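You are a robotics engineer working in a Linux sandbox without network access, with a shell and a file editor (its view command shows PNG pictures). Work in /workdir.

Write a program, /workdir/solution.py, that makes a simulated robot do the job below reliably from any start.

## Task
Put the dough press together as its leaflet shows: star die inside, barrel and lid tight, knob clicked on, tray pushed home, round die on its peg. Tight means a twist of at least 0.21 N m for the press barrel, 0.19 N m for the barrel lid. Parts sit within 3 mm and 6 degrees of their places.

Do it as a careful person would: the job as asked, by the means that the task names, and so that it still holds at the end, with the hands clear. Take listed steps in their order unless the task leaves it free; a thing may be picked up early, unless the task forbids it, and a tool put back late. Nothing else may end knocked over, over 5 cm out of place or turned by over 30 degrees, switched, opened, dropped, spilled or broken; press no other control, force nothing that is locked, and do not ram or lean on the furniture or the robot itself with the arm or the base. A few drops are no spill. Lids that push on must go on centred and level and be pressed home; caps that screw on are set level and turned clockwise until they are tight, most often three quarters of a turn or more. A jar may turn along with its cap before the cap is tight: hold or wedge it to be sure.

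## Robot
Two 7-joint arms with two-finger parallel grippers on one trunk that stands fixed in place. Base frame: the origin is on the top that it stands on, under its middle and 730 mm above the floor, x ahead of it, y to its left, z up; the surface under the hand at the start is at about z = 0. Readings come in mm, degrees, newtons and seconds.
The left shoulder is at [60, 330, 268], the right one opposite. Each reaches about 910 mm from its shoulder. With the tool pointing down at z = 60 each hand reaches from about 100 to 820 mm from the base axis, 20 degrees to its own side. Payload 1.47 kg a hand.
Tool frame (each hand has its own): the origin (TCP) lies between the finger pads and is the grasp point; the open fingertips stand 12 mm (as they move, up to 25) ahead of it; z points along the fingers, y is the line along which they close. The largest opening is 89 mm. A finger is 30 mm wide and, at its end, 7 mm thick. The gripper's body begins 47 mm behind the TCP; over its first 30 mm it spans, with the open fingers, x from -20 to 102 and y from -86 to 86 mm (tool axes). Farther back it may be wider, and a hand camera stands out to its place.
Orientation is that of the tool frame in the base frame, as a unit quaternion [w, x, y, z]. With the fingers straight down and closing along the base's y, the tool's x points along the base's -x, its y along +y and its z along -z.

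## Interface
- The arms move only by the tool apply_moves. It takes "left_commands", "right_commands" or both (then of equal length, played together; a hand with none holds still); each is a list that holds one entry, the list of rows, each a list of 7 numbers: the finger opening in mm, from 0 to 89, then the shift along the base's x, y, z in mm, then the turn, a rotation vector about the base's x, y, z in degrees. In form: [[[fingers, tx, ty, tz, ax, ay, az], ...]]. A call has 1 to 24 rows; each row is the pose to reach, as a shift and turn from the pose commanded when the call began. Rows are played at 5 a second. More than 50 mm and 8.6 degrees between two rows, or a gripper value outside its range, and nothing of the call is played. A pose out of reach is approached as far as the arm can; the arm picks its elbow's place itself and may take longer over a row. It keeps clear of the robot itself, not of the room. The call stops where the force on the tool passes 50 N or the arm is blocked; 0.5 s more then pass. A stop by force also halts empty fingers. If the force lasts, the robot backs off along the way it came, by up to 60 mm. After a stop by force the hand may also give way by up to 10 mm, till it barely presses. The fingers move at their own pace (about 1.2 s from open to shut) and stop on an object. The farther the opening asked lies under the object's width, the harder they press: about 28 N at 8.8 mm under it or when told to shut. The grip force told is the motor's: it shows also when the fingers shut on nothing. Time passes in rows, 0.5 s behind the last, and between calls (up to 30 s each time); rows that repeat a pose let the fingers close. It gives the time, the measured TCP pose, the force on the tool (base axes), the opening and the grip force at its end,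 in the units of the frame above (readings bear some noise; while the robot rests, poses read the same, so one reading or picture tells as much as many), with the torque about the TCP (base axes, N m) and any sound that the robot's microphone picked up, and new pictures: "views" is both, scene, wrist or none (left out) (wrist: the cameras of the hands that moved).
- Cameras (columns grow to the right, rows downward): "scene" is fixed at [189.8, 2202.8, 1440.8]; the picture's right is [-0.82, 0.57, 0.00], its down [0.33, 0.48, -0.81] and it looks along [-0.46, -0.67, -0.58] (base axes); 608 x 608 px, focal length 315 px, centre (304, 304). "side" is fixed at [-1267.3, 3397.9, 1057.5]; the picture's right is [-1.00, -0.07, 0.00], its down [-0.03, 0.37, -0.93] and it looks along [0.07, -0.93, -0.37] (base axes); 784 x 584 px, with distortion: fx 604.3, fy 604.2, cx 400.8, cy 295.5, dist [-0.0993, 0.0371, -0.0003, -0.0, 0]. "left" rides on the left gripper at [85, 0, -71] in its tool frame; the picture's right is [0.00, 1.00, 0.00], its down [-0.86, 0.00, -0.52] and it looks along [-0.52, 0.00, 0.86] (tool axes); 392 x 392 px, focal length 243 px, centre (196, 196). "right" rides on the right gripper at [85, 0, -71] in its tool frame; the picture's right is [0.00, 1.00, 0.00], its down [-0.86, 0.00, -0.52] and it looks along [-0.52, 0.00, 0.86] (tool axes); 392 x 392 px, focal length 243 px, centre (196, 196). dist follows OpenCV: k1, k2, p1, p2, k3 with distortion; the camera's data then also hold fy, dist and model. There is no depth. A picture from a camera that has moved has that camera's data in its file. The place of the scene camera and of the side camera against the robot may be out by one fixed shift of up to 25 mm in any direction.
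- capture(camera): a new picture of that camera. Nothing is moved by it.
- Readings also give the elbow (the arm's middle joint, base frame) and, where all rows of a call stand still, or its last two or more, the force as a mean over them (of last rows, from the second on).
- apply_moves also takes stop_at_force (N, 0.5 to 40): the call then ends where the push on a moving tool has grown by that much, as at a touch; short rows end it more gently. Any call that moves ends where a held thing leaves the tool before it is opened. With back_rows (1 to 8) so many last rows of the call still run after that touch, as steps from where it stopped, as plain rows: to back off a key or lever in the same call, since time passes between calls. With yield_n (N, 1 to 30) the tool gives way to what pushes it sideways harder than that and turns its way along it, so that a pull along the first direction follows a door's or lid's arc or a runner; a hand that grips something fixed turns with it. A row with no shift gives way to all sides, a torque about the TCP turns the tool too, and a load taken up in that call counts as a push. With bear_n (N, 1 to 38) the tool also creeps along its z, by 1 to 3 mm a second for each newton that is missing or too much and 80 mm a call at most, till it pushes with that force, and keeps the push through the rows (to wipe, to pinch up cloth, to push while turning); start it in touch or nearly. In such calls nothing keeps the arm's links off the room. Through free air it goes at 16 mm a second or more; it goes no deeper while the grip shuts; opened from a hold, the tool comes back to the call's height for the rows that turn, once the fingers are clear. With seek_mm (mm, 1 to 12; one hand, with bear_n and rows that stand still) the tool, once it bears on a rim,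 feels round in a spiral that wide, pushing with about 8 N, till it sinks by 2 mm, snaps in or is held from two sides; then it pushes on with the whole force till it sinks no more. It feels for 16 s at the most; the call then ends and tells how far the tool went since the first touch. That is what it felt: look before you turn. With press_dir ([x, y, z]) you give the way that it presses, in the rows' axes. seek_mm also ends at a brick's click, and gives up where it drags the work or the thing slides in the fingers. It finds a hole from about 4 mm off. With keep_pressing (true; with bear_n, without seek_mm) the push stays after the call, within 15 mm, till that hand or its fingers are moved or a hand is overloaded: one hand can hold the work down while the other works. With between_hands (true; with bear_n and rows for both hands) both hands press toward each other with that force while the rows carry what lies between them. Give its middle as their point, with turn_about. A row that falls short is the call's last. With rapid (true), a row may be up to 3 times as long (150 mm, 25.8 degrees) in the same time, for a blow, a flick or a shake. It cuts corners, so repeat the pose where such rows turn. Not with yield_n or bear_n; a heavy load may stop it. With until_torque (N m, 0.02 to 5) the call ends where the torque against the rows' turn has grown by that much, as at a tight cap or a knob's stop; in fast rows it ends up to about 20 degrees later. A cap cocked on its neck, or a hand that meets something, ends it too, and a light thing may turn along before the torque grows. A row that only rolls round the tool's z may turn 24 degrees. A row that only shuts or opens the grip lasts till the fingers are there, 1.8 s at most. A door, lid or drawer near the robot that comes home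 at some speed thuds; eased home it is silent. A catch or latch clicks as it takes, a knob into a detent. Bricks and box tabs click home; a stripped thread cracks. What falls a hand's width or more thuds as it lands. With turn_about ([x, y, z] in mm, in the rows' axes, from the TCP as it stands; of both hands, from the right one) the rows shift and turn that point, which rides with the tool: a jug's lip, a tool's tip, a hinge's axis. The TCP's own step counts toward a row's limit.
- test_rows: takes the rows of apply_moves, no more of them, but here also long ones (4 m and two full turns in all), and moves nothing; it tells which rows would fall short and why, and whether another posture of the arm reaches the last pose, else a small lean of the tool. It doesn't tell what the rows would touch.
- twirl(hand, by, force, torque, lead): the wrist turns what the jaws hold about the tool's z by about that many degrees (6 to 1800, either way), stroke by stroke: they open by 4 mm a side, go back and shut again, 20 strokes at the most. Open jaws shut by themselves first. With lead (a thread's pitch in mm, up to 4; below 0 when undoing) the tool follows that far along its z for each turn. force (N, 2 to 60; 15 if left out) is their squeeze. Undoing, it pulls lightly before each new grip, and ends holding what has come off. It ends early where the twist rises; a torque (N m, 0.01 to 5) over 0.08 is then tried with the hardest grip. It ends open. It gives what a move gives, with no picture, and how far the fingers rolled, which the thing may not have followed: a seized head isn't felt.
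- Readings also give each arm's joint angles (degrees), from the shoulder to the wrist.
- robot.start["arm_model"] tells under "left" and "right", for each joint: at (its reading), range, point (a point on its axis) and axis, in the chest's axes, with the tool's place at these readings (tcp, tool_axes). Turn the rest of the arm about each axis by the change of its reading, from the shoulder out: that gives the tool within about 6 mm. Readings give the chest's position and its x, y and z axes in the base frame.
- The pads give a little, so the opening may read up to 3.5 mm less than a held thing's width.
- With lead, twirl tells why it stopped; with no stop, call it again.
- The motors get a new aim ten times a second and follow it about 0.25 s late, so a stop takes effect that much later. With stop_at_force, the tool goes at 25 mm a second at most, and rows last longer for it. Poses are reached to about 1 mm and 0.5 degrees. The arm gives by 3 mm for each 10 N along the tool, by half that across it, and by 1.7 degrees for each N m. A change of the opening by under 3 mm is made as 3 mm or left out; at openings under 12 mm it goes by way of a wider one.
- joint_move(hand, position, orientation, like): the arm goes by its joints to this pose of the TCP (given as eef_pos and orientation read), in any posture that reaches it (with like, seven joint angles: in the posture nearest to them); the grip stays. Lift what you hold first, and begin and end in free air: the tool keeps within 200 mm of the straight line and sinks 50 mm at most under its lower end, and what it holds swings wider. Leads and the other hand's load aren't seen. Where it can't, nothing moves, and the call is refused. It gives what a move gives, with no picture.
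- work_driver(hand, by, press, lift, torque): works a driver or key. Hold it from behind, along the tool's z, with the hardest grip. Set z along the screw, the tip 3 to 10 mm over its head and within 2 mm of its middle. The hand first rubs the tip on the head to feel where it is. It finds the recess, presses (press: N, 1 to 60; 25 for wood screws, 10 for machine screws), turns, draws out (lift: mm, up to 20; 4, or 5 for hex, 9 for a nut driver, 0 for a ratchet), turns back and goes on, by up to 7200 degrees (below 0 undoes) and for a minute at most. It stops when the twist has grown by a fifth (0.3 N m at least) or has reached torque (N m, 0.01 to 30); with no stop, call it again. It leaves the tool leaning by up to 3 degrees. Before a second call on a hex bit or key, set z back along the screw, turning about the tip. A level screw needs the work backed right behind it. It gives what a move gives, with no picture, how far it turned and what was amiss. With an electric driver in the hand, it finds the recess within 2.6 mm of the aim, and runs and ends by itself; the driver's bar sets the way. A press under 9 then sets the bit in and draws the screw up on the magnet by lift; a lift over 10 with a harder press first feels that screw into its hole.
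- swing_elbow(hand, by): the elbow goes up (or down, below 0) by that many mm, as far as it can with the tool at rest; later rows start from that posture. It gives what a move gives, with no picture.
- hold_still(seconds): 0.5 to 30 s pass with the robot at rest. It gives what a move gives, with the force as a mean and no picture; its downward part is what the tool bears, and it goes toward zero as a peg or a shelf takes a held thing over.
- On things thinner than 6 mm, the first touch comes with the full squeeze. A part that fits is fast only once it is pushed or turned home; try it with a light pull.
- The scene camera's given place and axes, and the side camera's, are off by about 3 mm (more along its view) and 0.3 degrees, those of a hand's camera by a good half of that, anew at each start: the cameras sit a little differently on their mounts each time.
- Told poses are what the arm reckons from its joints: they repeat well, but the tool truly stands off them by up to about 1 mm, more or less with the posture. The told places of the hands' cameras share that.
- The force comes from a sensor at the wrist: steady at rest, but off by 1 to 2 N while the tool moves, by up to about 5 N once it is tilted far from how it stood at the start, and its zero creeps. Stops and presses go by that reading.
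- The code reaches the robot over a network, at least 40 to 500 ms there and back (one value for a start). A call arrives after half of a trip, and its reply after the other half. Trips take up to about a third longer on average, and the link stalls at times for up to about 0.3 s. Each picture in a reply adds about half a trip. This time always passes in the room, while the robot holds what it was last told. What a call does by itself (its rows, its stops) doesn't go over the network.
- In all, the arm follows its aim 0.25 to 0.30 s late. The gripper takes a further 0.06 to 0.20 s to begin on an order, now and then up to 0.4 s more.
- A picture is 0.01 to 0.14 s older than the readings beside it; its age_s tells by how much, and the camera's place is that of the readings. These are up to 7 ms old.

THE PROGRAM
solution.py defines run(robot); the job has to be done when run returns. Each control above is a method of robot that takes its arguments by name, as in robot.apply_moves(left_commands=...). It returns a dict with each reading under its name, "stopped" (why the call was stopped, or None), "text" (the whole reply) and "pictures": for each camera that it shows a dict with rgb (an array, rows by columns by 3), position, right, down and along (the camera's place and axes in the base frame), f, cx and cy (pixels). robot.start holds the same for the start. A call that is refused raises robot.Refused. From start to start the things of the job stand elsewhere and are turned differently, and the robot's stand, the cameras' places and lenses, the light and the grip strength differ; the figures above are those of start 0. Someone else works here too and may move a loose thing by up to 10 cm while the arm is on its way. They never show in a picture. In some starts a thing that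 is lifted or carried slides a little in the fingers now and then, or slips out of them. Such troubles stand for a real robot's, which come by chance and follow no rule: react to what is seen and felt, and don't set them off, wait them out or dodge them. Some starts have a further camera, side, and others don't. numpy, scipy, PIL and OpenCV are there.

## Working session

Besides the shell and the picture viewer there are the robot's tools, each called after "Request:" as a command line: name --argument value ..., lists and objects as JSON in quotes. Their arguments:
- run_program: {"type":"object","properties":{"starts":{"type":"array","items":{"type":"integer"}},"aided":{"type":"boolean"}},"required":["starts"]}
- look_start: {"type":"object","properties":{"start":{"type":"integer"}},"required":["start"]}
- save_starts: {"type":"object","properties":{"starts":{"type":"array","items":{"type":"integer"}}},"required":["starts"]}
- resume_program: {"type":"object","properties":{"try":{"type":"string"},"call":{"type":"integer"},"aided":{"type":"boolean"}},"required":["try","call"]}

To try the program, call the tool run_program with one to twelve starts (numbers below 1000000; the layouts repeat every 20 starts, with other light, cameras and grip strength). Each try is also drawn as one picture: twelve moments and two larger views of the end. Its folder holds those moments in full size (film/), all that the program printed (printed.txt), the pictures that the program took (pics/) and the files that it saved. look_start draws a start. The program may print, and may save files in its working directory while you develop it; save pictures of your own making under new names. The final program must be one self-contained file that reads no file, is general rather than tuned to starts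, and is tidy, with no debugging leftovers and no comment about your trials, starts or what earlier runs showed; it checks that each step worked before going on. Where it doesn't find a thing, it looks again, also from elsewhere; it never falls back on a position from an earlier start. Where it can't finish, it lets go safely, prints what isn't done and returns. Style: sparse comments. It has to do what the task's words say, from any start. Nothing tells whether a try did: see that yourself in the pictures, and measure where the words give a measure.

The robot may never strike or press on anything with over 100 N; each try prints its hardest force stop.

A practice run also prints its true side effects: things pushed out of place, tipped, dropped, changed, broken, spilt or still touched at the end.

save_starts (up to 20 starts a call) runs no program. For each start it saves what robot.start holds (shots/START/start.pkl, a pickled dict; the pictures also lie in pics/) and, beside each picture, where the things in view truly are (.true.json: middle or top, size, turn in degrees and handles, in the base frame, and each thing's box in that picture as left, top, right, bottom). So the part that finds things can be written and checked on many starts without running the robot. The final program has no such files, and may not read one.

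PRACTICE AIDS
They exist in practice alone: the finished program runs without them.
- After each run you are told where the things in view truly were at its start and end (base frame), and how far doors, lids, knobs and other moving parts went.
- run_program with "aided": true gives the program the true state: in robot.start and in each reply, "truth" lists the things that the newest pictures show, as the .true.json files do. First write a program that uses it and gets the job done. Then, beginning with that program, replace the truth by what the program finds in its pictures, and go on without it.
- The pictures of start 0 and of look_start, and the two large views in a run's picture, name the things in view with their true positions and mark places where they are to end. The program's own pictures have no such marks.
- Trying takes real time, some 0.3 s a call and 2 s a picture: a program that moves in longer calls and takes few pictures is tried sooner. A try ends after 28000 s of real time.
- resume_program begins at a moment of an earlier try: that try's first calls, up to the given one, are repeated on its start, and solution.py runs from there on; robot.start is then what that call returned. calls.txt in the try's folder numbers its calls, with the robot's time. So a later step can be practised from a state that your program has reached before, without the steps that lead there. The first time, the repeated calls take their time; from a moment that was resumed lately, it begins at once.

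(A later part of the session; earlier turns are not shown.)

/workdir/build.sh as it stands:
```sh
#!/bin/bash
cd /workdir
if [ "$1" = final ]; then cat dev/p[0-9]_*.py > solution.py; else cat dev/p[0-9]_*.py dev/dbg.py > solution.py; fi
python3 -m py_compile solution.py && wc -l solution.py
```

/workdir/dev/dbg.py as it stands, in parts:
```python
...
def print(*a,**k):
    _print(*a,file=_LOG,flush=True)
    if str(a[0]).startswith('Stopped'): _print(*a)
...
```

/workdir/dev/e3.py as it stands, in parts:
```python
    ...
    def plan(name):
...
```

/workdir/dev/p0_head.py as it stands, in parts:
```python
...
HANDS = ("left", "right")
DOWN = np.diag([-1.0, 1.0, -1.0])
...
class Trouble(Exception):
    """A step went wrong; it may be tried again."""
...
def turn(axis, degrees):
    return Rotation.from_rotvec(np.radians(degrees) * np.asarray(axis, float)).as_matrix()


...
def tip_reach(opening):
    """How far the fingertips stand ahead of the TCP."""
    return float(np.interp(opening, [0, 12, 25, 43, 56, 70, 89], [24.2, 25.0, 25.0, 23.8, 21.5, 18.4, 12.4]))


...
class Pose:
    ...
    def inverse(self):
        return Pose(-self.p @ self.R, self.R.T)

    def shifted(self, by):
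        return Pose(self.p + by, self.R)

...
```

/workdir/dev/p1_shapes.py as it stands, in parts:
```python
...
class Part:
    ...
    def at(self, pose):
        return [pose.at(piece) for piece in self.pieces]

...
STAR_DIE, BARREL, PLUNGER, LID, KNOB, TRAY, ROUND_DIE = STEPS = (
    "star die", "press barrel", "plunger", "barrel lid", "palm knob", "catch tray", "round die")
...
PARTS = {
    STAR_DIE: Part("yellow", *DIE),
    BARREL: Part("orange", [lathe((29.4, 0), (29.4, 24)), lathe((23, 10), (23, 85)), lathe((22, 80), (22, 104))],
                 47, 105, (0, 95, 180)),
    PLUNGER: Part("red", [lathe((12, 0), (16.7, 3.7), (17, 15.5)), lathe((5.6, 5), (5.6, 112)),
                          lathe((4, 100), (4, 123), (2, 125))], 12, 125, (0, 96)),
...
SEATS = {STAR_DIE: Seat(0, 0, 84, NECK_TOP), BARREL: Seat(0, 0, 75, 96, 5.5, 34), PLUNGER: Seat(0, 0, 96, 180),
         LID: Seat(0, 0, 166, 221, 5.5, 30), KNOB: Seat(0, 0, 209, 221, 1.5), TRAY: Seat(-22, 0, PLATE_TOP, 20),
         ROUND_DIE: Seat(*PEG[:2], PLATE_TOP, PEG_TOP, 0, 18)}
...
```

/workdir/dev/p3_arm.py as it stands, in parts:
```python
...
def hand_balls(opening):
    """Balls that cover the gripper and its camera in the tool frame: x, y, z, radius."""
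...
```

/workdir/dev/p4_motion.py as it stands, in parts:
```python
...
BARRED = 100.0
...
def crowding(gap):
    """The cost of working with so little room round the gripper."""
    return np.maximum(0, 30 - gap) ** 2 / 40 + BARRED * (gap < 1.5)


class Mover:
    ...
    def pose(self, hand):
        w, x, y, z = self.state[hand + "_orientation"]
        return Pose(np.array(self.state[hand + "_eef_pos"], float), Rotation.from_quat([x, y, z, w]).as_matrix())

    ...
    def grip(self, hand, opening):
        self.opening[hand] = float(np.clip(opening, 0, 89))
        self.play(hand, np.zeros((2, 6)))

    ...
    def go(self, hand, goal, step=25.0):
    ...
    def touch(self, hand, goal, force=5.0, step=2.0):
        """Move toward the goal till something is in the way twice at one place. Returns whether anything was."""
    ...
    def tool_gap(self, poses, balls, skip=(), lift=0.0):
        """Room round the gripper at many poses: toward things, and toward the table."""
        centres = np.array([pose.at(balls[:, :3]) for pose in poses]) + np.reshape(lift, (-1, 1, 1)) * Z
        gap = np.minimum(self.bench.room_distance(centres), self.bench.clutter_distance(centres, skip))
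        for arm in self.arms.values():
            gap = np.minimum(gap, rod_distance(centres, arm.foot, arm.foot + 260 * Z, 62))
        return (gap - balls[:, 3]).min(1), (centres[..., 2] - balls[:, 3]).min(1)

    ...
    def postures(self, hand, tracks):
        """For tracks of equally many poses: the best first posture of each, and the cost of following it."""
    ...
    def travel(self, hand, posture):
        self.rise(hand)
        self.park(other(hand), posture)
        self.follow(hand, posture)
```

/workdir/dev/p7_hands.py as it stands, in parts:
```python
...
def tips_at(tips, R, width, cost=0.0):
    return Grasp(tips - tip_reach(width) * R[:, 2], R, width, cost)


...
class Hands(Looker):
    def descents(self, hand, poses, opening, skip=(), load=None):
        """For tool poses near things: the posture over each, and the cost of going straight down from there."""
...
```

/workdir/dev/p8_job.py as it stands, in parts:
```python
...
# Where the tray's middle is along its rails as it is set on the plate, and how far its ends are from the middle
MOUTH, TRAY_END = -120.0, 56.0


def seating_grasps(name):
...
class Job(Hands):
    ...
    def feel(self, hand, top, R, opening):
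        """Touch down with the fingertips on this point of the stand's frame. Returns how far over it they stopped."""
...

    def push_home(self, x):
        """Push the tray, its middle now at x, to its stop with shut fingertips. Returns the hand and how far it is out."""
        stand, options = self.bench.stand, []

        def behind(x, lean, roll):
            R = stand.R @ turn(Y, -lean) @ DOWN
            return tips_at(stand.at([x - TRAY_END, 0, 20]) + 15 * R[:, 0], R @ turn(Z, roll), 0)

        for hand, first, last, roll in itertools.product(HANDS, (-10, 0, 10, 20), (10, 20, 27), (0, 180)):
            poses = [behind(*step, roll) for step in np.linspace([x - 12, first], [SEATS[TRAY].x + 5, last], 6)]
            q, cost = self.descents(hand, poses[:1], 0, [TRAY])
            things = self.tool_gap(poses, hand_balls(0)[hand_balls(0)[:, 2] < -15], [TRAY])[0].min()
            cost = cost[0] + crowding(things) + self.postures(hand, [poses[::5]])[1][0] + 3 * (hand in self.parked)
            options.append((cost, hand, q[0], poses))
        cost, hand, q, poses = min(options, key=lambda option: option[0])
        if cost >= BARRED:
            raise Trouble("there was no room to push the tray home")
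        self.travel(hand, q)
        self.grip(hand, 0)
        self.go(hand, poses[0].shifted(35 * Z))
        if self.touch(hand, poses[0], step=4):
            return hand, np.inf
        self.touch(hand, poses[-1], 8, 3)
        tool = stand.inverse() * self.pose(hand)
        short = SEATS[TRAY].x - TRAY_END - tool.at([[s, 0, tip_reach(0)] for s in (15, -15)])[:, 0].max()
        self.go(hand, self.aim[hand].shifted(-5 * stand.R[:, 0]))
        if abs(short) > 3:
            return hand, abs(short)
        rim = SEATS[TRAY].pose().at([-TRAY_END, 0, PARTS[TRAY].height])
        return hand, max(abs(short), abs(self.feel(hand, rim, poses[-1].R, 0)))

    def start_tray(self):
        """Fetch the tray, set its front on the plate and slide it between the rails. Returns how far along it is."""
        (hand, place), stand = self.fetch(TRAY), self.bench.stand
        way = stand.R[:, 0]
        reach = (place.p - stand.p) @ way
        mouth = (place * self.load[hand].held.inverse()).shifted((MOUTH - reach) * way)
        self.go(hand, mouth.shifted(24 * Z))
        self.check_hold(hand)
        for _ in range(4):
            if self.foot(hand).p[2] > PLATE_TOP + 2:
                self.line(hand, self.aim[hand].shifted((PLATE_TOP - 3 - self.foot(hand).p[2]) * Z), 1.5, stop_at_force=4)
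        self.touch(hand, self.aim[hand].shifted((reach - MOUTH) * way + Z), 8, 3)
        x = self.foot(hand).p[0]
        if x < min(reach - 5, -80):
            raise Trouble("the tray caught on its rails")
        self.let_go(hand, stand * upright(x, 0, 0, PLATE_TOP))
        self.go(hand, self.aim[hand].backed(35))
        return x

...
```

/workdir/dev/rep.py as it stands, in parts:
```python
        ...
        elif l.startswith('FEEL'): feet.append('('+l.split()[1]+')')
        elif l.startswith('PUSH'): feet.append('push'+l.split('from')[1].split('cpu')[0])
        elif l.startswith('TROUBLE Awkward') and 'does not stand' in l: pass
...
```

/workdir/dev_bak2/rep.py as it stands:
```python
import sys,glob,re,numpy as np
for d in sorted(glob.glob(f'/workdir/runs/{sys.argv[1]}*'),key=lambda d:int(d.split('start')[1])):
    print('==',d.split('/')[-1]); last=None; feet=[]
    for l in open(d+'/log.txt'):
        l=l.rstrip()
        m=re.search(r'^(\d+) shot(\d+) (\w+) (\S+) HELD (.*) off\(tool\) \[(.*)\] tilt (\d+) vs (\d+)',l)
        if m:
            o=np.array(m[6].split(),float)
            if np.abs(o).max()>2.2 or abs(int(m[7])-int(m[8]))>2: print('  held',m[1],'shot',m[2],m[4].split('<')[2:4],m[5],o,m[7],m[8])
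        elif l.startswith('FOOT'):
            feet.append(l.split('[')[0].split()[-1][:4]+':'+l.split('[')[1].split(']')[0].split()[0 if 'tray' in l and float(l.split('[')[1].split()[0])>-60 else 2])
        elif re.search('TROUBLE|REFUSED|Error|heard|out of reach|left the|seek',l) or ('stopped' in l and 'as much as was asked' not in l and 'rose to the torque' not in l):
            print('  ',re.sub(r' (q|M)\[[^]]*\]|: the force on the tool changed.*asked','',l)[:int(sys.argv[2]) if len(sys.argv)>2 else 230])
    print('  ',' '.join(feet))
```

View /workdir/v/a.png

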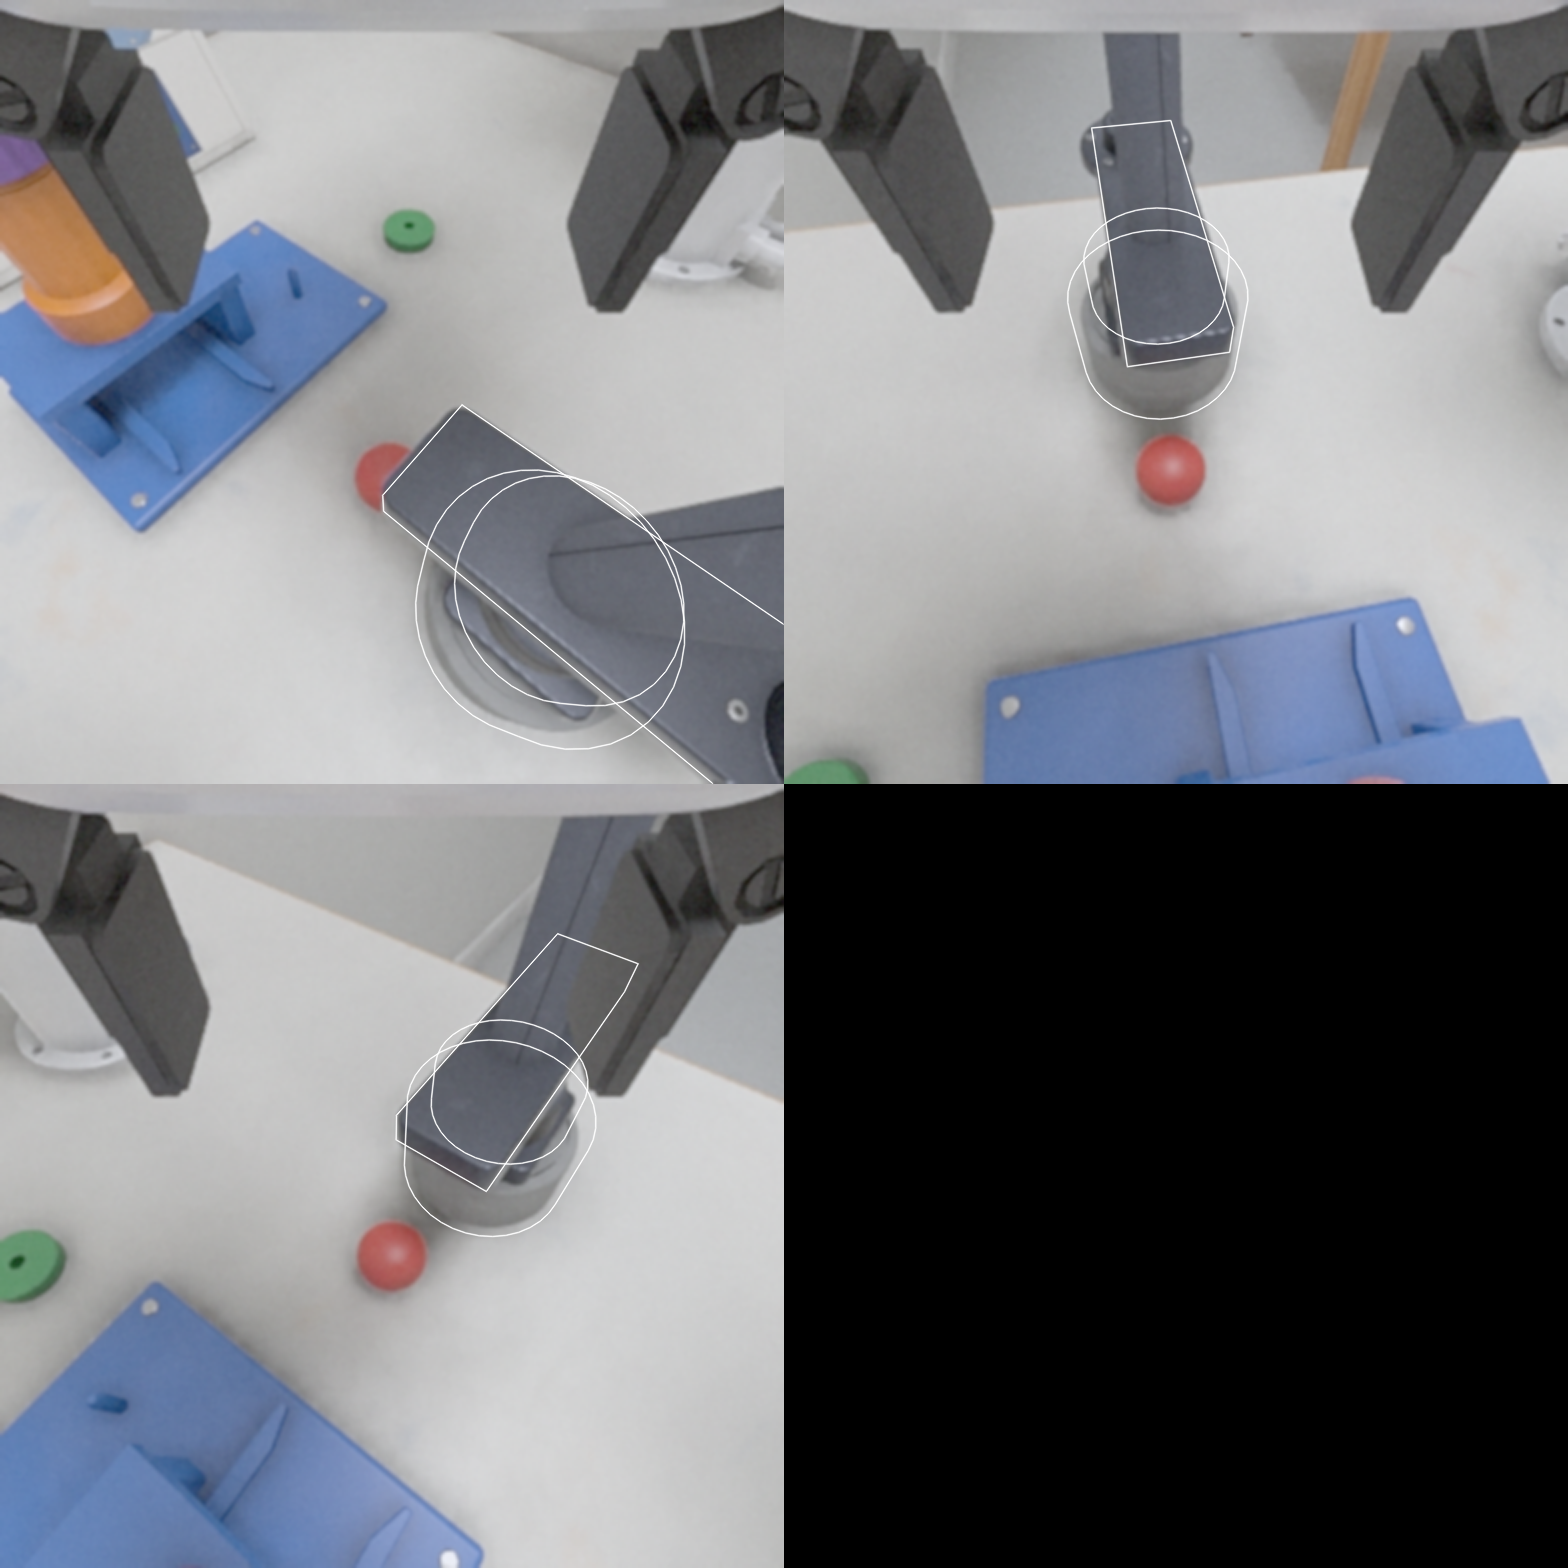

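```bash
cd /workdir/dev && python3 - <<'E'
s=open('p8_job.py').read()
a=s.index("    def push_home"); b=s.index("    def start_tray")
s=s[:a]+'''    def push_home(self, x):
        """Push the tray, its middle now at x, to its stop with shut fingertips. Returns the hand and how far it is out."""
        stand, home, balls, options = self.bench.stand, SEATS[TRAY].x, hand_balls(0), []
        rim = SEATS[TRAY].pose().at([-TRAY_END, 0, PARTS[TRAY].height])

        def behind(x, lean, roll):
            R = turn(Y, -lean) @ DOWN @ turn(Z, roll)
            return stand * tips_at(np.array([x - TRAY_END - (FINGERTIPS @ R[0]).max(), 0, 25]), R, 0)

        for first, last, roll in itertools.product((-10, 0, 10, 20), (8, 16, 25), range(0, 360, 45)):
            poses = [behind(*step, roll) for step in np.linspace([x - 9, first], [home, last], 6)]
            feeling = tips_at(stand.at(rim), poses[-1].R, 0)
            room = self.tool_gap(poses + [feeling], balls[balls[:, 2] < -15], [TRAY])[0].min()
            options.append((crowding(room) + abs(last - first) / 15 + 2 * (roll % 90 > 0), poses[0], poses[-1]))
        extra, starts, ends = zip(*sorted(options, key=lambda option: option[0])[:30])
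        plans = []
        for hand in HANDS:
            q, cost = self.descents(hand, starts, 0, [TRAY])
            cost += extra + self.postures(hand, list(zip(starts, ends)))[1] + 3 * (hand in self.parked)
            plans += zip(cost, itertools.repeat(hand), q, starts, ends)
        cost, hand, q, start, end = min(plans, key=lambda plan: plan[0])
        if cost >= BARRED:
            raise Trouble("there was no room to push the tray home")
        self.travel(hand, q)
        self.grip(hand, 0)
        self.go(hand, start.shifted(30 * Z))
        if self.touch(hand, start, step=4):
            return hand, np.inf
        self.touch(hand, end.shifted(6 * stand.R[:, 0]), 8, 3)
        tips = (stand.inverse() * self.pose(hand)).at(FINGERTIPS + tip_reach(0) * Z)
        short = home - TRAY_END - tips[:, 0].max()
        self.go(hand, self.aim[hand].shifted(-4 * stand.R[:, 0]))
        return hand, max(abs(short), abs(self.feel(hand, rim, end.R, 0)) if abs(short) < 3 else 0)

'''+s[b:]
s=s.replace("MOUTH, TRAY_END = -120.0, 56.0\n","MOUTH, TRAY_END = -120.0, 56.0\nFINGERTIPS = np.array([(x, y, 0) for x in (-15, 15) for y in (-7, 7)])\n")
s=s.replace("        self.go(hand, self.aim[hand].shifted(-4 * stand.R[:, 0]))\n","        print('SHORT', round(short, 1), np.round(end.R[0], 1))\n        self.go(hand, self.aim[hand].shifted(-4 * stand.R[:, 0]))\n")
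open('p8_job.py','w').write(s)
E
sed -i "s/elif l.startswith('PUSH')/elif l.startswith('SHORT'): feet.append(l)\n        elif l.startswith('PUSH')/" rep.py; cd .. && ./build.sh
```

```text
1729 solution.py
```

Request:
run_program --starts '[12,10,11,13,16,17,18]' --aided true

```text
start 12: the program ran to its end; ended at 474 s after 228 calls; force stops 0; side effects: none; picture: runs/014_start12/film.png
truly, at the start (base frame, mm): plunger middle [332.0, 283.0, 63.0], turned 14.0 degrees; catch tray middle [183.0, 392.0, 13.0], turned -2.0 degrees; press barrel middle [206.0, -333.0, 27.0], turned -50.0 degrees; barrel lid middle [359.0, 114.0, 10.0], turned -62.0 degrees; dough press leaflet middle [524.0, 10.0, 133.0], turned -90.0 degrees; caddy handle middle [360.0, 530.0, 67.0], turned -90.0 degrees; dye pot middle [260.0, 520.0, 29.0], turned -90.0 degrees; pot lid middle [160.0, 520.0, 11.0], turned -90.0 degrees; dye pot middle [260.0, 620.0, 29.0], turned -90.0 degrees
truly, at the end (base frame, mm): star die middle [270.0, 30.0, 90.0], turned 31.0 degrees; plunger middle [269.0, 30.0, 159.0], turned 56.0 degrees; catch tray middle [183.0, 392.0, 13.0], turned -2.0 degrees; round die middle [225.0, -187.0, 6.0], turned -165.0 degrees; press barrel middle [270.0, 30.0, 127.0], turned 110.0 degrees; barrel lid middle [270.0, 30.0, 176.0], turned -119.0 degrees; palm knob middle [97.0, -10.0, 15.0], turned -119.0 degrees; caddy handle middle [360.0, 530.0, 67.0], turned -90.0 degrees
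Stopped, as there was no way to take the palm knob. Not fitted: palm knob, catch tray, round die.

start 10: the program ran to its end; ended at 145 s after 77 calls; force stops 0; side effects: none; picture: runs/014_start10/film.png
truly, at the start (base frame, mm): star die middle [179.0, 21.0, 6.0], turned -51.0 degrees; plunger middle [335.0, 175.0, 63.0], turned 44.0 degrees; catch tray middle [366.0, 357.0, 13.0], turned -146.0 degrees; round die middle [335.0, -256.0, 6.0], turned 37.0 degrees; press barrel middle [406.0, -67.0, 27.0], turned 95.0 degrees; barrel lid middle [166.0, 111.0, 10.0], turned -142.0 degrees; palm knob middle [271.0, -331.0, 15.0], turned 86.0 degrees; dough press leaflet middle [561.0, -57.0, 133.0], turned -90.0 degrees; caddy handle middle [410.0, 480.0, 67.0], turned -90.0 degrees; dye pot middle [310.0, 470.0, 29.0], turned -90.0 degrees
truly, at the end (base frame, mm): star die middle [321.0, -20.0, 90.0], turned -78.0 degrees; plunger middle [335.0, 175.0, 63.0], turned 44.0 degrees; catch tray middle [366.0, 357.0, 13.0], turned -146.0 degrees; round die middle [335.0, -256.0, 6.0], turned 37.0 degrees; press barrel middle [406.0, -67.0, 27.0], turned 95.0 degrees; barrel lid middle [166.0, 111.0, 10.0], turned -142.0 degrees; palm knob middle [271.0, -331.0, 15.0], turned 86.0 degrees
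Stopped, as there was no way to take the press barrel. Not fitted: press barrel, plunger, barrel lid, palm knob, catch tray, round die.

start 11: the program ran to its end; ended at 468 s after 212 calls; force stops 0; side effects: none; picture: runs/014_start11/film.png
truly, at the start (base frame, mm): star die middle [480.0, 141.0, 6.0], turned -114.0 degrees; plunger middle [454.0, -42.0, 63.0], turned -50.0 degrees; catch tray middle [385.0, 282.0, 13.0], turned -121.0 degrees; round die middle [236.0, 44.0, 6.0], turned 149.0 degrees; press barrel middle [243.0, -308.0, 27.0], turned -135.0 degrees; barrel lid middle [372.0, 170.0, 10.0], turned 115.0 degrees; palm knob middle [457.0, -258.0, 15.0], turned 112.0 degrees; dough press leaflet middle [624.0, -90.0, 133.0], turned -90.0 degrees; caddy handle middle [460.0, 430.0, 67.0], turned -90.0 degrees
truly, at the end (base frame, mm): star die middle [370.0, -70.0, 90.0], turned -124.0 degrees; plunger middle [370.0, -71.0, 159.0], turned -59.0 degrees; catch tray middle [385.0, 282.0, 13.0], turned -121.0 degrees; round die middle [236.0, 44.0, 6.0], turned 149.0 degrees; press barrel middle [370.0, -70.0, 127.0], turned 106.0 degrees; barrel lid middle [370.0, -70.0, 176.0], turned 59.0 degrees; palm knob middle [457.0, -258.0, 15.0], turned 112.0 degrees
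Stopped, as there was no way to take the palm knob. Not fitted: palm knob, catch tray, round die.

start 13: the program ran to its end; ended at 785 s after 343 calls; force stops 0; side effects: none; picture: runs/014_start13/film.png
truly, at the start (base frame, mm): star die middle [353.0, 249.0, 6.0], turned 170.0 degrees; plunger middle [428.0, -3.0, 63.0], turned 12.0 degrees; catch tray middle [115.0, 109.0, 13.0], turned 69.0 degrees; round die middle [421.0, 133.0, 6.0], turned -34.0 degrees; press barrel middle [361.0, -287.0, 27.0], turned 80.0 degrees; barrel lid middle [175.0, 231.0, 10.0], turned -35.0 degrees; palm knob middle [374.0, -103.0, 15.0], turned 178.0 degrees; dough press leaflet middle [574.0, 60.0, 133.0], turned -90.0 degrees
truly, at the end (base frame, mm): star die middle [320.0, 81.0, 90.0], turned 174.0 degrees; plunger middle [320.0, 80.0, 159.0], turned -13.0 degrees; catch tray middle [298.0, 81.0, 25.0], turned -90.0 degrees; round die middle [290.0, -24.0, 18.0], turned 91.0 degrees; press barrel middle [320.0, 80.0, 127.0], turned -159.0 degrees; barrel lid middle [320.0, 80.0, 176.0], turned -53.0 degrees; palm knob middle [320.0, 80.0, 224.0], turned 150.0 degrees

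start 16: the program ran to its end; ended at 963 s after 548 calls; force stops 0; side effects: none; picture: runs/014_start16/film.png
truly, at the start (base frame, mm): star die middle [359.0, 107.0, 6.0], turned -49.0 degrees; plunger middle [189.0, -27.0, 63.0], turned -113.0 degrees; catch tray middle [96.0, 174.0, 13.0], turned -38.0 degrees; round die middle [323.0, -231.0, 6.0], turned 5.0 degrees; press barrel middle [256.0, -419.0, 27.0], turned -70.0 degrees; barrel lid middle [359.0, 217.0, 10.0], turned -73.0 degrees; palm knob middle [91.0, -118.0, 15.0], turned -162.0 degrees; dough press leaflet middle [574.0, -40.0, 133.0], turned -90.0 degrees
truly, at the end (base frame, mm): star die middle [320.0, -21.0, 90.0], turned -69.0 degrees; plunger middle [320.0, -20.0, 159.0], turned -80.0 degrees; catch tray middle [298.0, -21.0, 25.0], turned -90.0 degrees; round die middle [323.0, -231.0, 6.0], turned 5.0 degrees; press barrel middle [320.0, -20.0, 127.0], turned -169.0 degrees; barrel lid middle [320.0, -20.0, 176.0], turned -88.0 degrees; palm knob middle [320.0, -20.0, 224.0], turned -129.0 degrees
Stopped, as there was no way to take the catch tray. Not fitted: catch tray, round die.

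start 17: the program ran to its end; ended at 501 s after 208 calls; force stops 0; side effects: none; picture: runs/014_start17/film.png
truly, at the start (base frame, mm): star die middle [256.0, -25.0, 6.0], turned -105.0 degrees; plunger middle [404.0, 164.0, 63.0], turned 13.0 degrees; catch tray middle [204.0, 202.0, 13.0], turned 51.0 degrees; round die middle [193.0, -113.0, 6.0], turned -29.0 degrees; press barrel middle [134.0, -1.0, 27.0], turned -146.0 degrees; barrel lid middle [319.0, 183.0, 10.0], turned -18.0 degrees; palm knob middle [301.0, -180.0, 15.0], turned 6.0 degrees; dough press leaflet middle [624.0, 10.0, 133.0], turned -90.0 degrees
truly, at the end (base frame, mm): plunger middle [370.0, 30.0, 159.0], turned 16.0 degrees; catch tray middle [204.0, 202.0, 13.0], turned 51.0 degrees; round die middle [193.0, -113.0, 6.0], turned -29.0 degrees; press barrel middle [370.0, 30.0, 127.0], turned -82.0 degrees; barrel lid middle [370.0, 30.0, 176.0], turned -60.0 degrees; palm knob middle [301.0, -180.0, 15.0], turned 6.0 degrees
Stopped, as there was no way to take the palm knob. Not fitted: palm knob, catch tray, round die.

start 18: the program ran to its end; ended at 1066 s after 545 calls; force stops 0; side effects: none; picture: runs/014_start18/film.png
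truly, at the start (base frame, mm): plunger middle [540.0, 352.0, 63.0], turned 108.0 degrees; catch tray middle [332.0, 216.0, 13.0], turned 15.0 degrees; press barrel middle [233.0, -243.0, 27.0], turned 99.0 degrees; barrel lid middle [186.0, 256.0, 10.0], turned 165.0 degrees; palm knob middle [442.0, -300.0, 15.0], turned 51.0 degrees; dough press leaflet middle [596.0, 35.0, 133.0], turned -90.0 degrees
truly, at the end (base frame, mm): plunger middle [370.0, 30.0, 159.0], turned 97.0 degrees; catch tray middle [348.0, 30.0, 25.0], turned 90.0 degrees; round die middle [179.0, -8.0, 6.0], turned 54.0 degrees; press barrel middle [370.0, 30.0, 127.0], turned -129.0 degrees; barrel lid middle [370.0, 30.0, 176.0], turned 43.0 degrees; palm knob middle [370.0, 30.0, 224.0], turned 51.0 degrees
Stopped, as there was no way to take the catch tray. Not fitted: catch tray, round die.
```

```bash
cd /workdir && python3 dev/rep.py 014 170 | uniq -c | cut -c5-
```

```text
  1 == 014_start10
 14    TROUBLE Awkward there was no way to take the press barrel
  1    Stopped, as there was no way to take the press barrel. Not fitted: press barrel, plunger, barrel lid, palm knob, catch tray, round die.
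  1    (-0.5) t 144.6 cpu 11 calls 77
  1 == 014_start11
  1    TROUBLE Awkward there was no way to take the press barrel
  1   held 189 shot 32 ['check_hold', 'fetch'] barrel lid [ 1.1  0.8 -4.4] 0 0
  1   held 195 shot 33 ['check_hold', 'lower'] barrel lid [ 0.9  0.7 -5.1] 0 0
 14    TROUBLE Awkward there was no way to take the palm knob
  1    Stopped, as there was no way to take the palm knob. Not fitted: palm knob, catch tray, round die.
  1    (0.2) (0.3) (0.3) (0.6) t 468.2 cpu 24 calls 212
  1 == 014_start12
  1    82 t123.8 r rise<pick<move<straighten<fetch  p[ 208.7 -332.6  121.3] tilt46.5 F[ 0.5  0.1 -0.2] w32.9/0.0 !! stopped in row 5 (right hand): the held thing left the tool
  1    TROUBLE Trouble the press barrel slipped out of the fingers
  1    EXAMINE press barrel [ 197.5 -324.8   26.8] tilt 95 truth ([198.0, -325.0, 27.0], 95) cpu1.7
  1   held 170 shot 33 ['check_hold', 'fetch'] plunger [-0.3 -0.5  4.9] 1 0
  1   held 177 shot 34 ['check_hold', 'lower'] plunger [0.4 0.5 4.3] 1 0
 14    TROUBLE Awkward there was no way to take the palm knob
  1    Stopped, as there was no way to take the palm knob. Not fitted: palm knob, catch tray, round die.
  1    (0.0) (-0.3) (0.2) (0.2) t 473.9 cpu 24 calls 228
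  1 == 014_start13
  1    TROUBLE Awkward there was no way to take the barrel lid
  1    (0.2) (-0.4) (0.2) (0.5) (1.0) snap (-0.1) SHORT 0.3 [-0.9 -0.   0.4] (0.3) push -57.4 out 0.3  (0.4) t 784.4 cpu 29 calls 343
  1 == 014_start16
  1    TROUBLE Awkward there was no way to take the press barrel
  1    TROUBLE Trouble there was no way to put the catch tray in place
  1    EXAMINE catch tray [440.6 320.5  13. ] tilt 0 truth ([440.0, 320.0, 13.0], 0) cpu1.7
  1    305 t586.6 l rise<pick<fetch<start_tray<slide_in  p[455.9 282.2 114.5] tilt10.0 F[ 0.3 -0.5  0.9] w42.0/0.1 !! stopped in row 5 (left hand): the held thing left the tool
  1    TROUBLE Trouble the catch tray slipped out of the fingers
  1    EXAMINE catch tray [443.  315.9  13. ] tilt 0 truth ([442.0, 316.0, 13.0], 0) cpu1.4
  1    TROUBLE Trouble the catch tray is not home
  1    EXAMINE catch tray None tilt None truth ([298.0, -21.0, 25.0], 0) cpu1.7
  1    EXAMINE catch tray None tilt None truth ([298.0, -21.0, 25.0], 0) cpu2.3
  1    EXAMINE catch tray None tilt None truth ([298.0, -21.0, 25.0], 0) cpu1.3
  1    EXAMINE catch tray None tilt None truth ([298.0, -21.0, 25.0], 0) cpu2.2
  1    EXAMINE catch tray None tilt None truth ([298.0, -21.0, 25.0], 0) cpu1.5
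  1    EXAMINE catch tray None tilt None truth ([298.0, -21.0, 25.0], 0) cpu1.9
  1    EXAMINE catch tray None tilt None truth ([298.0, -21.0, 25.0], 0) cpu4.7
  1    EXAMINE catch tray None tilt None truth ([298.0, -21.0, 25.0], 0) cpu1.8
  1    EXAMINE catch tray None tilt None truth ([298.0, -21.0, 25.0], 0) cpu1.9
  1    EXAMINE catch tray None tilt None truth ([298.0, -21.0, 25.0], 0) cpu1.4
  1    EXAMINE catch tray [261.6 -48.6  47.2] tilt 68 truth ([298.0, -21.0, 25.0], 0) cpu1.4
  8    TROUBLE Awkward there was no way to take the catch tray
  1    Stopped, as there was no way to take the catch tray. Not fitted: catch tray, round die.
  1    (0.6) (0.5) (0.6) (0.7) (1.1) snap (0.1) SHORT 5.3 [ 0.  -1.   0.3] push -74.9 out 5.3  t 962.5 cpu 60 calls 548
  1 == 014_start17
  1    TROUBLE Awkward there was no way to take the press barrel
 14    TROUBLE Awkward there was no way to take the palm knob
  1    Stopped, as there was no way to take the palm knob. Not fitted: palm knob, catch tray, round die.
  1    (0.4) (0.1) (0.3) (0.7) t 500.5 cpu 23 calls 208
  1 == 014_start18
  1    TROUBLE Awkward there was no way to take the barrel lid
  1    269 t603.3 r follow<travel<fetch<start_tray<slide_in  p[367.6 181.8 242.1] tilt16.3 F[-0.8 -0.4  0.1] w41.6/0.0 like-err4 !! heard: thud | stopped (right hand): the held 
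  1    TROUBLE Trouble the catch tray slipped out of the fingers
  1    EXAMINE catch tray [406.6 182.2  13. ] tilt 0 truth ([407.0, 182.0, 13.0], 0) cpu1.5
  1    TROUBLE Trouble the catch tray is not home
  1    EXAMINE catch tray None tilt None truth ([348.0, 30.0, 25.0], 0) cpu1.6
  1    EXAMINE catch tray None tilt None truth ([348.0, 30.0, 25.0], 0) cpu1.8
  2    EXAMINE catch tray None tilt None truth ([348.0, 30.0, 25.0], 0) cpu1.3
  1    EXAMINE catch tray None tilt None truth ([348.0, 30.0, 25.0], 0) cpu1.5
  1    EXAMINE catch tray None tilt None truth ([348.0, 30.0, 25.0], 0) cpu2.1
  2    EXAMINE catch tray None tilt None truth ([348.0, 30.0, 25.0], 0) cpu1.4
  1    EXAMINE catch tray None tilt None truth ([348.0, 30.0, 25.0], 0) cpu1.7
  1    EXAMINE catch tray None tilt None truth ([348.0, 30.0, 25.0], 0) cpu1.8
  1    EXAMINE catch tray None tilt None truth ([348.0, 30.0, 25.0], 0) cpu1.9
  1    EXAMINE catch tray None tilt None truth ([348.0, 30.0, 25.0], 0) cpu1.6
  1    EXAMINE catch tray [311.1  -0.7  42.7] tilt 67 truth ([348.0, 30.0, 25.0], 0) cpu1.3
 10    TROUBLE Awkward there was no way to take the catch tray
  1    Stopped, as there was no way to take the catch tray. Not fitted: catch tray, round die.
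  1    (0.1) (-0.2) (-0.5) (-0.2) (0.9) snap (-0.1) SHORT 4.8 [0.  1.  0.3] push -60.7 out 4.8  t 1066.3 cpu 57 calls 545
```

```bash
cd /workdir; wc -l dev/p*.py dev/dbg.py; cat build.sh; cat dev/p0_head.py dev/p1_shapes.py
```

```text
   81 dev/p0_head.py
  123 dev/p1_shapes.py
  115 dev/p2_vision.py
  171 dev/p3_arm.py
  291 dev/p4_motion.py
  165 dev/p5_find.py
  178 dev/p6_look.py
  257 dev/p7_hands.py
  262 dev/p8_job.py
   86 dev/dbg.py
 1729 total
#!/bin/bash
cd /workdir
if [ "$1" = final ]; then cat dev/p[0-9]_*.py > solution.py; else cat dev/p[0-9]_*.py dev/dbg.py > solution.py; fi
python3 -m py_compile solution.py && wc -l solution.py
"""Assemble the dough press in the leaflet's order, guided by the two wrist cameras and by touch."""
import itertools
from dataclasses import dataclass

import cv2
import numpy as np
from scipy.ndimage import map_coordinates
from scipy.optimize import least_squares
from scipy.spatial.transform import Rotation

X, Y, Z = np.eye(3)
HANDS = ("left", "right")
DOWN = np.diag([-1.0, 1.0, -1.0])
CAMERA_AT = np.array([85.0, 0.0, -71.0])
CAMERA_ALONG = np.array([-0.515, 0.0, 0.857])


class Trouble(Exception):
    """A step went wrong; it may be tried again."""


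class Awkward(Trouble):
    """A part can't be taken as needed where it is."""


class Missing(Trouble):
    """A part is nowhere to be seen."""


def turn(axis, degrees):
    return Rotation.from_rotvec(np.radians(degrees) * np.asarray(axis, float)).as_matrix()


def rotvec(R):
    return np.degrees(Rotation.from_matrix(R).as_rotvec())


def norm(v):
    return np.linalg.norm(v, axis=-1)


def heading(v):
    return float(np.degrees(np.arctan2(v[1], v[0])))


def wrap(angle, period=360.0):
    return (angle + period / 2) % period - period / 2


def tip_reach(opening):
    """How far the fingertips stand ahead of the TCP."""
    return float(np.interp(opening, [0, 12, 25, 43, 56, 70, 89], [24.2, 25.0, 25.0, 23.8, 21.5, 18.4, 12.4]))


@dataclass
class Pose:
    p: np.ndarray
    R: np.ndarray

    def __mul__(self, other):
        return Pose(self.at(other.p), self.R @ other.R)

    def at(self, points):
        return np.asarray(points, float) @ self.R.T + self.p

    def inverse(self):
        return Pose(-self.p @ self.R, self.R.T)

    def shifted(self, by):
        return Pose(self.p + by, self.R)

    def backed(self, by):
        return self.shifted(-by * self.R[:, 2])

    @property
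    def tilt(self):
        return float(np.degrees(np.arccos(np.clip(self.R[2, 2], -1, 1))))


def upright(x=0.0, y=0.0, yaw=0.0, z=0.0):
    return Pose(np.array([x, y, z], float), turn(Z, yaw))


# Shapes, each a list of convex pieces in the part's own frame (origin under its foot, z up)

def lathe(*rings):
    a = np.linspace(0, 2 * np.pi, 40, endpoint=False)
    return np.vstack([np.c_[r * np.cos(a), r * np.sin(a), np.full(len(a), z)] for r, z in rings])


def slab(x0, x1, y0, y1, z0, z1, corner=0.0):
    points = []
    for k, (x, y) in enumerate([(x1 - corner, y1 - corner), (x0 + corner, y1 - corner),
                                (x0 + corner, y0 + corner), (x1 - corner, y0 + corner)]):
        for a in np.radians(90 * k + np.linspace(0, 90, 4 if corner else 1)):
            points += [[x + corner * np.cos(a), y + corner * np.sin(a), z] for z in (z0, z1)]
    return np.array(points)


def spokes(*radii):
    return np.stack([lathe((r, 0))[::2] for r in np.linspace(*radii, 12)], 1)


@dataclass
class Part:
    """lies: the tilts at which it can rest; face: its flat top; cavity: lines across the rim of its open side."""
    colour: str
    pieces: list
    width: float
    height: float
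    lies: tuple
    face: np.ndarray = None
    cavity: np.ndarray = None

    @property
    def middle(self):
        return self.height / 2 * Z

    @property
    def points(self):
        return np.vstack([(p + np.roll(p, len(p) * k // 8, 0))[::7] / 2 for p in self.pieces for k in (0, 1, 2, 4)])

    def at(self, pose):
        return [pose.at(piece) for piece in self.pieces]

    def lowest(self, pose):
        return np.vstack(self.at(pose))[:, 2].min()

    def resting(self, R):
        """Its pose on the table, turned so, with its middle over the origin."""
        return Pose(-R @ self.middle * [1, 1, 0] - self.lowest(Pose(0 * Z, R)) * Z, R)


STAR_DIE, BARREL, PLUNGER, LID, KNOB, TRAY, ROUND_DIE = STEPS = (
    "star die", "press barrel", "plunger", "barrel lid", "palm knob", "catch tray", "round die")
DIE = [lathe((20.6, 0), (21.2, 11))], 43, 12, (0, 90), lathe((21.2, 11))
PARTS = {
    STAR_DIE: Part("yellow", *DIE),
    BARREL: Part("orange", [lathe((29.4, 0), (29.4, 24)), lathe((23, 10), (23, 85)), lathe((22, 80), (22, 104))],
                 47, 105, (0, 95, 180)),
    PLUNGER: Part("red", [lathe((12, 0), (16.7, 3.7), (17, 15.5)), lathe((5.6, 5), (5.6, 112)),
                          lathe((4, 100), (4, 123), (2, 125))], 12, 125, (0, 96)),
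    LID: Part("purple", [lathe((26.2, 0), (27.8, 17), (27.4, 18.5))], 56, 20, (0, 90, 180), lathe((25, 18.5)),
              spokes(26, 16)),
    KNOB: Part("red", [lathe((12, 0), (18, 4), (19.7, 10), (20.2, 15), (19.5, 20), (16.5, 25), (10, 28.3), (3, 30))],
               41, 30, (0, 90, 180), None, spokes(9, 1)),
    TRAY: Part("yellow", [np.vstack([slab(-57.3, 57.3, -27.8, 27.8, 24, 25, 7.5), slab(-55.2, 55.2, -27.6, 27.6, 0, 1, 7.5)])],
               56, 26, (0, 90, 180), slab(-57.3, 57.3, -27.8, 27.8, 25, 25, 7.5),
               np.array([np.linspace([x, 26 * s, 26], [x, 10 * s, 26], 12) for x in range(-40, 41, 10) for s in (1, -1)])),
    ROUND_DIE: Part("green", *DIE),
}


def resting_poses(name):
    part = PARTS[name]
    turns = [turn(Y, tilt) for tilt in part.lies] + [turn(X, 90)] * (name == TRAY)
    return [part.resting(R) for R in turns]


def settled(name, pose):
    """The pose on the table that the part takes by turning as little as it can."""
    up = pose.R[2]
    ups = [turn(Z, heading(up)) @ turn(Y, tilt) @ Z for tilt in PARTS[name].lies]
    nearest = max([X, -X, Y, -Y, Z, -Z] if name == TRAY else ups, key=up.dot)
    axis = np.cross(nearest, up)
    return PARTS[name].resting(pose.R @ turn(axis / max(norm(axis), 1e-9), np.degrees(np.arcsin(norm(axis)))))


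# The stand's frame: origin on the table under the neck, x toward the leaflet
PLATE_TOP, DECK_TOP, NECK_TOP, PEG_TOP = 12.0, 72.0, 87.0, 40.0
PEG = np.array([-30.0, -104.0, 0.0])
STAND = [slab(-83.7, 58.5, -142.7, 74.0, 0.5, 10.2, 4.5), slab(-82.2, 57.0, -141.2, 72.5, 0, 11.7, 3.5),
         slab(-35, 41, -62.2, 63.2, 64.5, 72.1), lathe((25.5, 72), (25.5, NECK_TOP)),
         slab(-32, 38, 46, 58, 12, 72), slab(-32, 38, -58, -46, 12, 72)]
FITTINGS = [lathe((4, 0), (4, PEG_TOP)) + PEG, slab(-78, 41, 29, 38, 12, 20), slab(-78, 41, -38, -29, 12, 20)]
# Keep-out zone over the other kit on the bench
NEXT_KIT = [slab(-142, -40, 458, 1200, 0, 24), slab(-40, 60, 461, 1200, 0, 62), slab(60, 140, 475, 1200, 0, 138),
            slab(140, 400, 480, 1200, 0, 280)]


@dataclass
class Seat:
    """Where a part's foot ends up in the stand's frame.

    entry: the foot's height where the part first meets the press; proud: how far it stands out till it is turned
    or pressed; feeler: the opening with which the fingertips can feel its top."""
    x: float
    y: float
    z: float
    entry: float
    proud: float = 0.0
    feeler: float = 0.0

    def pose(self, yaw=0.0):
        return upright(self.x, self.y, yaw, self.z)


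SEATS = {STAR_DIE: Seat(0, 0, 84, NECK_TOP), BARREL: Seat(0, 0, 75, 96, 5.5, 34), PLUNGER: Seat(0, 0, 96, 180),
         LID: Seat(0, 0, 166, 221, 5.5, 30), KNOB: Seat(0, 0, 209, 221, 1.5), TRAY: Seat(-22, 0, PLATE_TOP, 20),
         ROUND_DIE: Seat(*PEG[:2], PLATE_TOP, PEG_TOP, 0, 18)}

# The leaflet's frame: origin under the middle of its foot; it leans back by 30 degrees
LEAN = np.tan(np.radians(30))
LEAFLET_PLAN = np.array([[LEAN * z, y, z] for y in (-152, -48) for z in (14, 75)])
```

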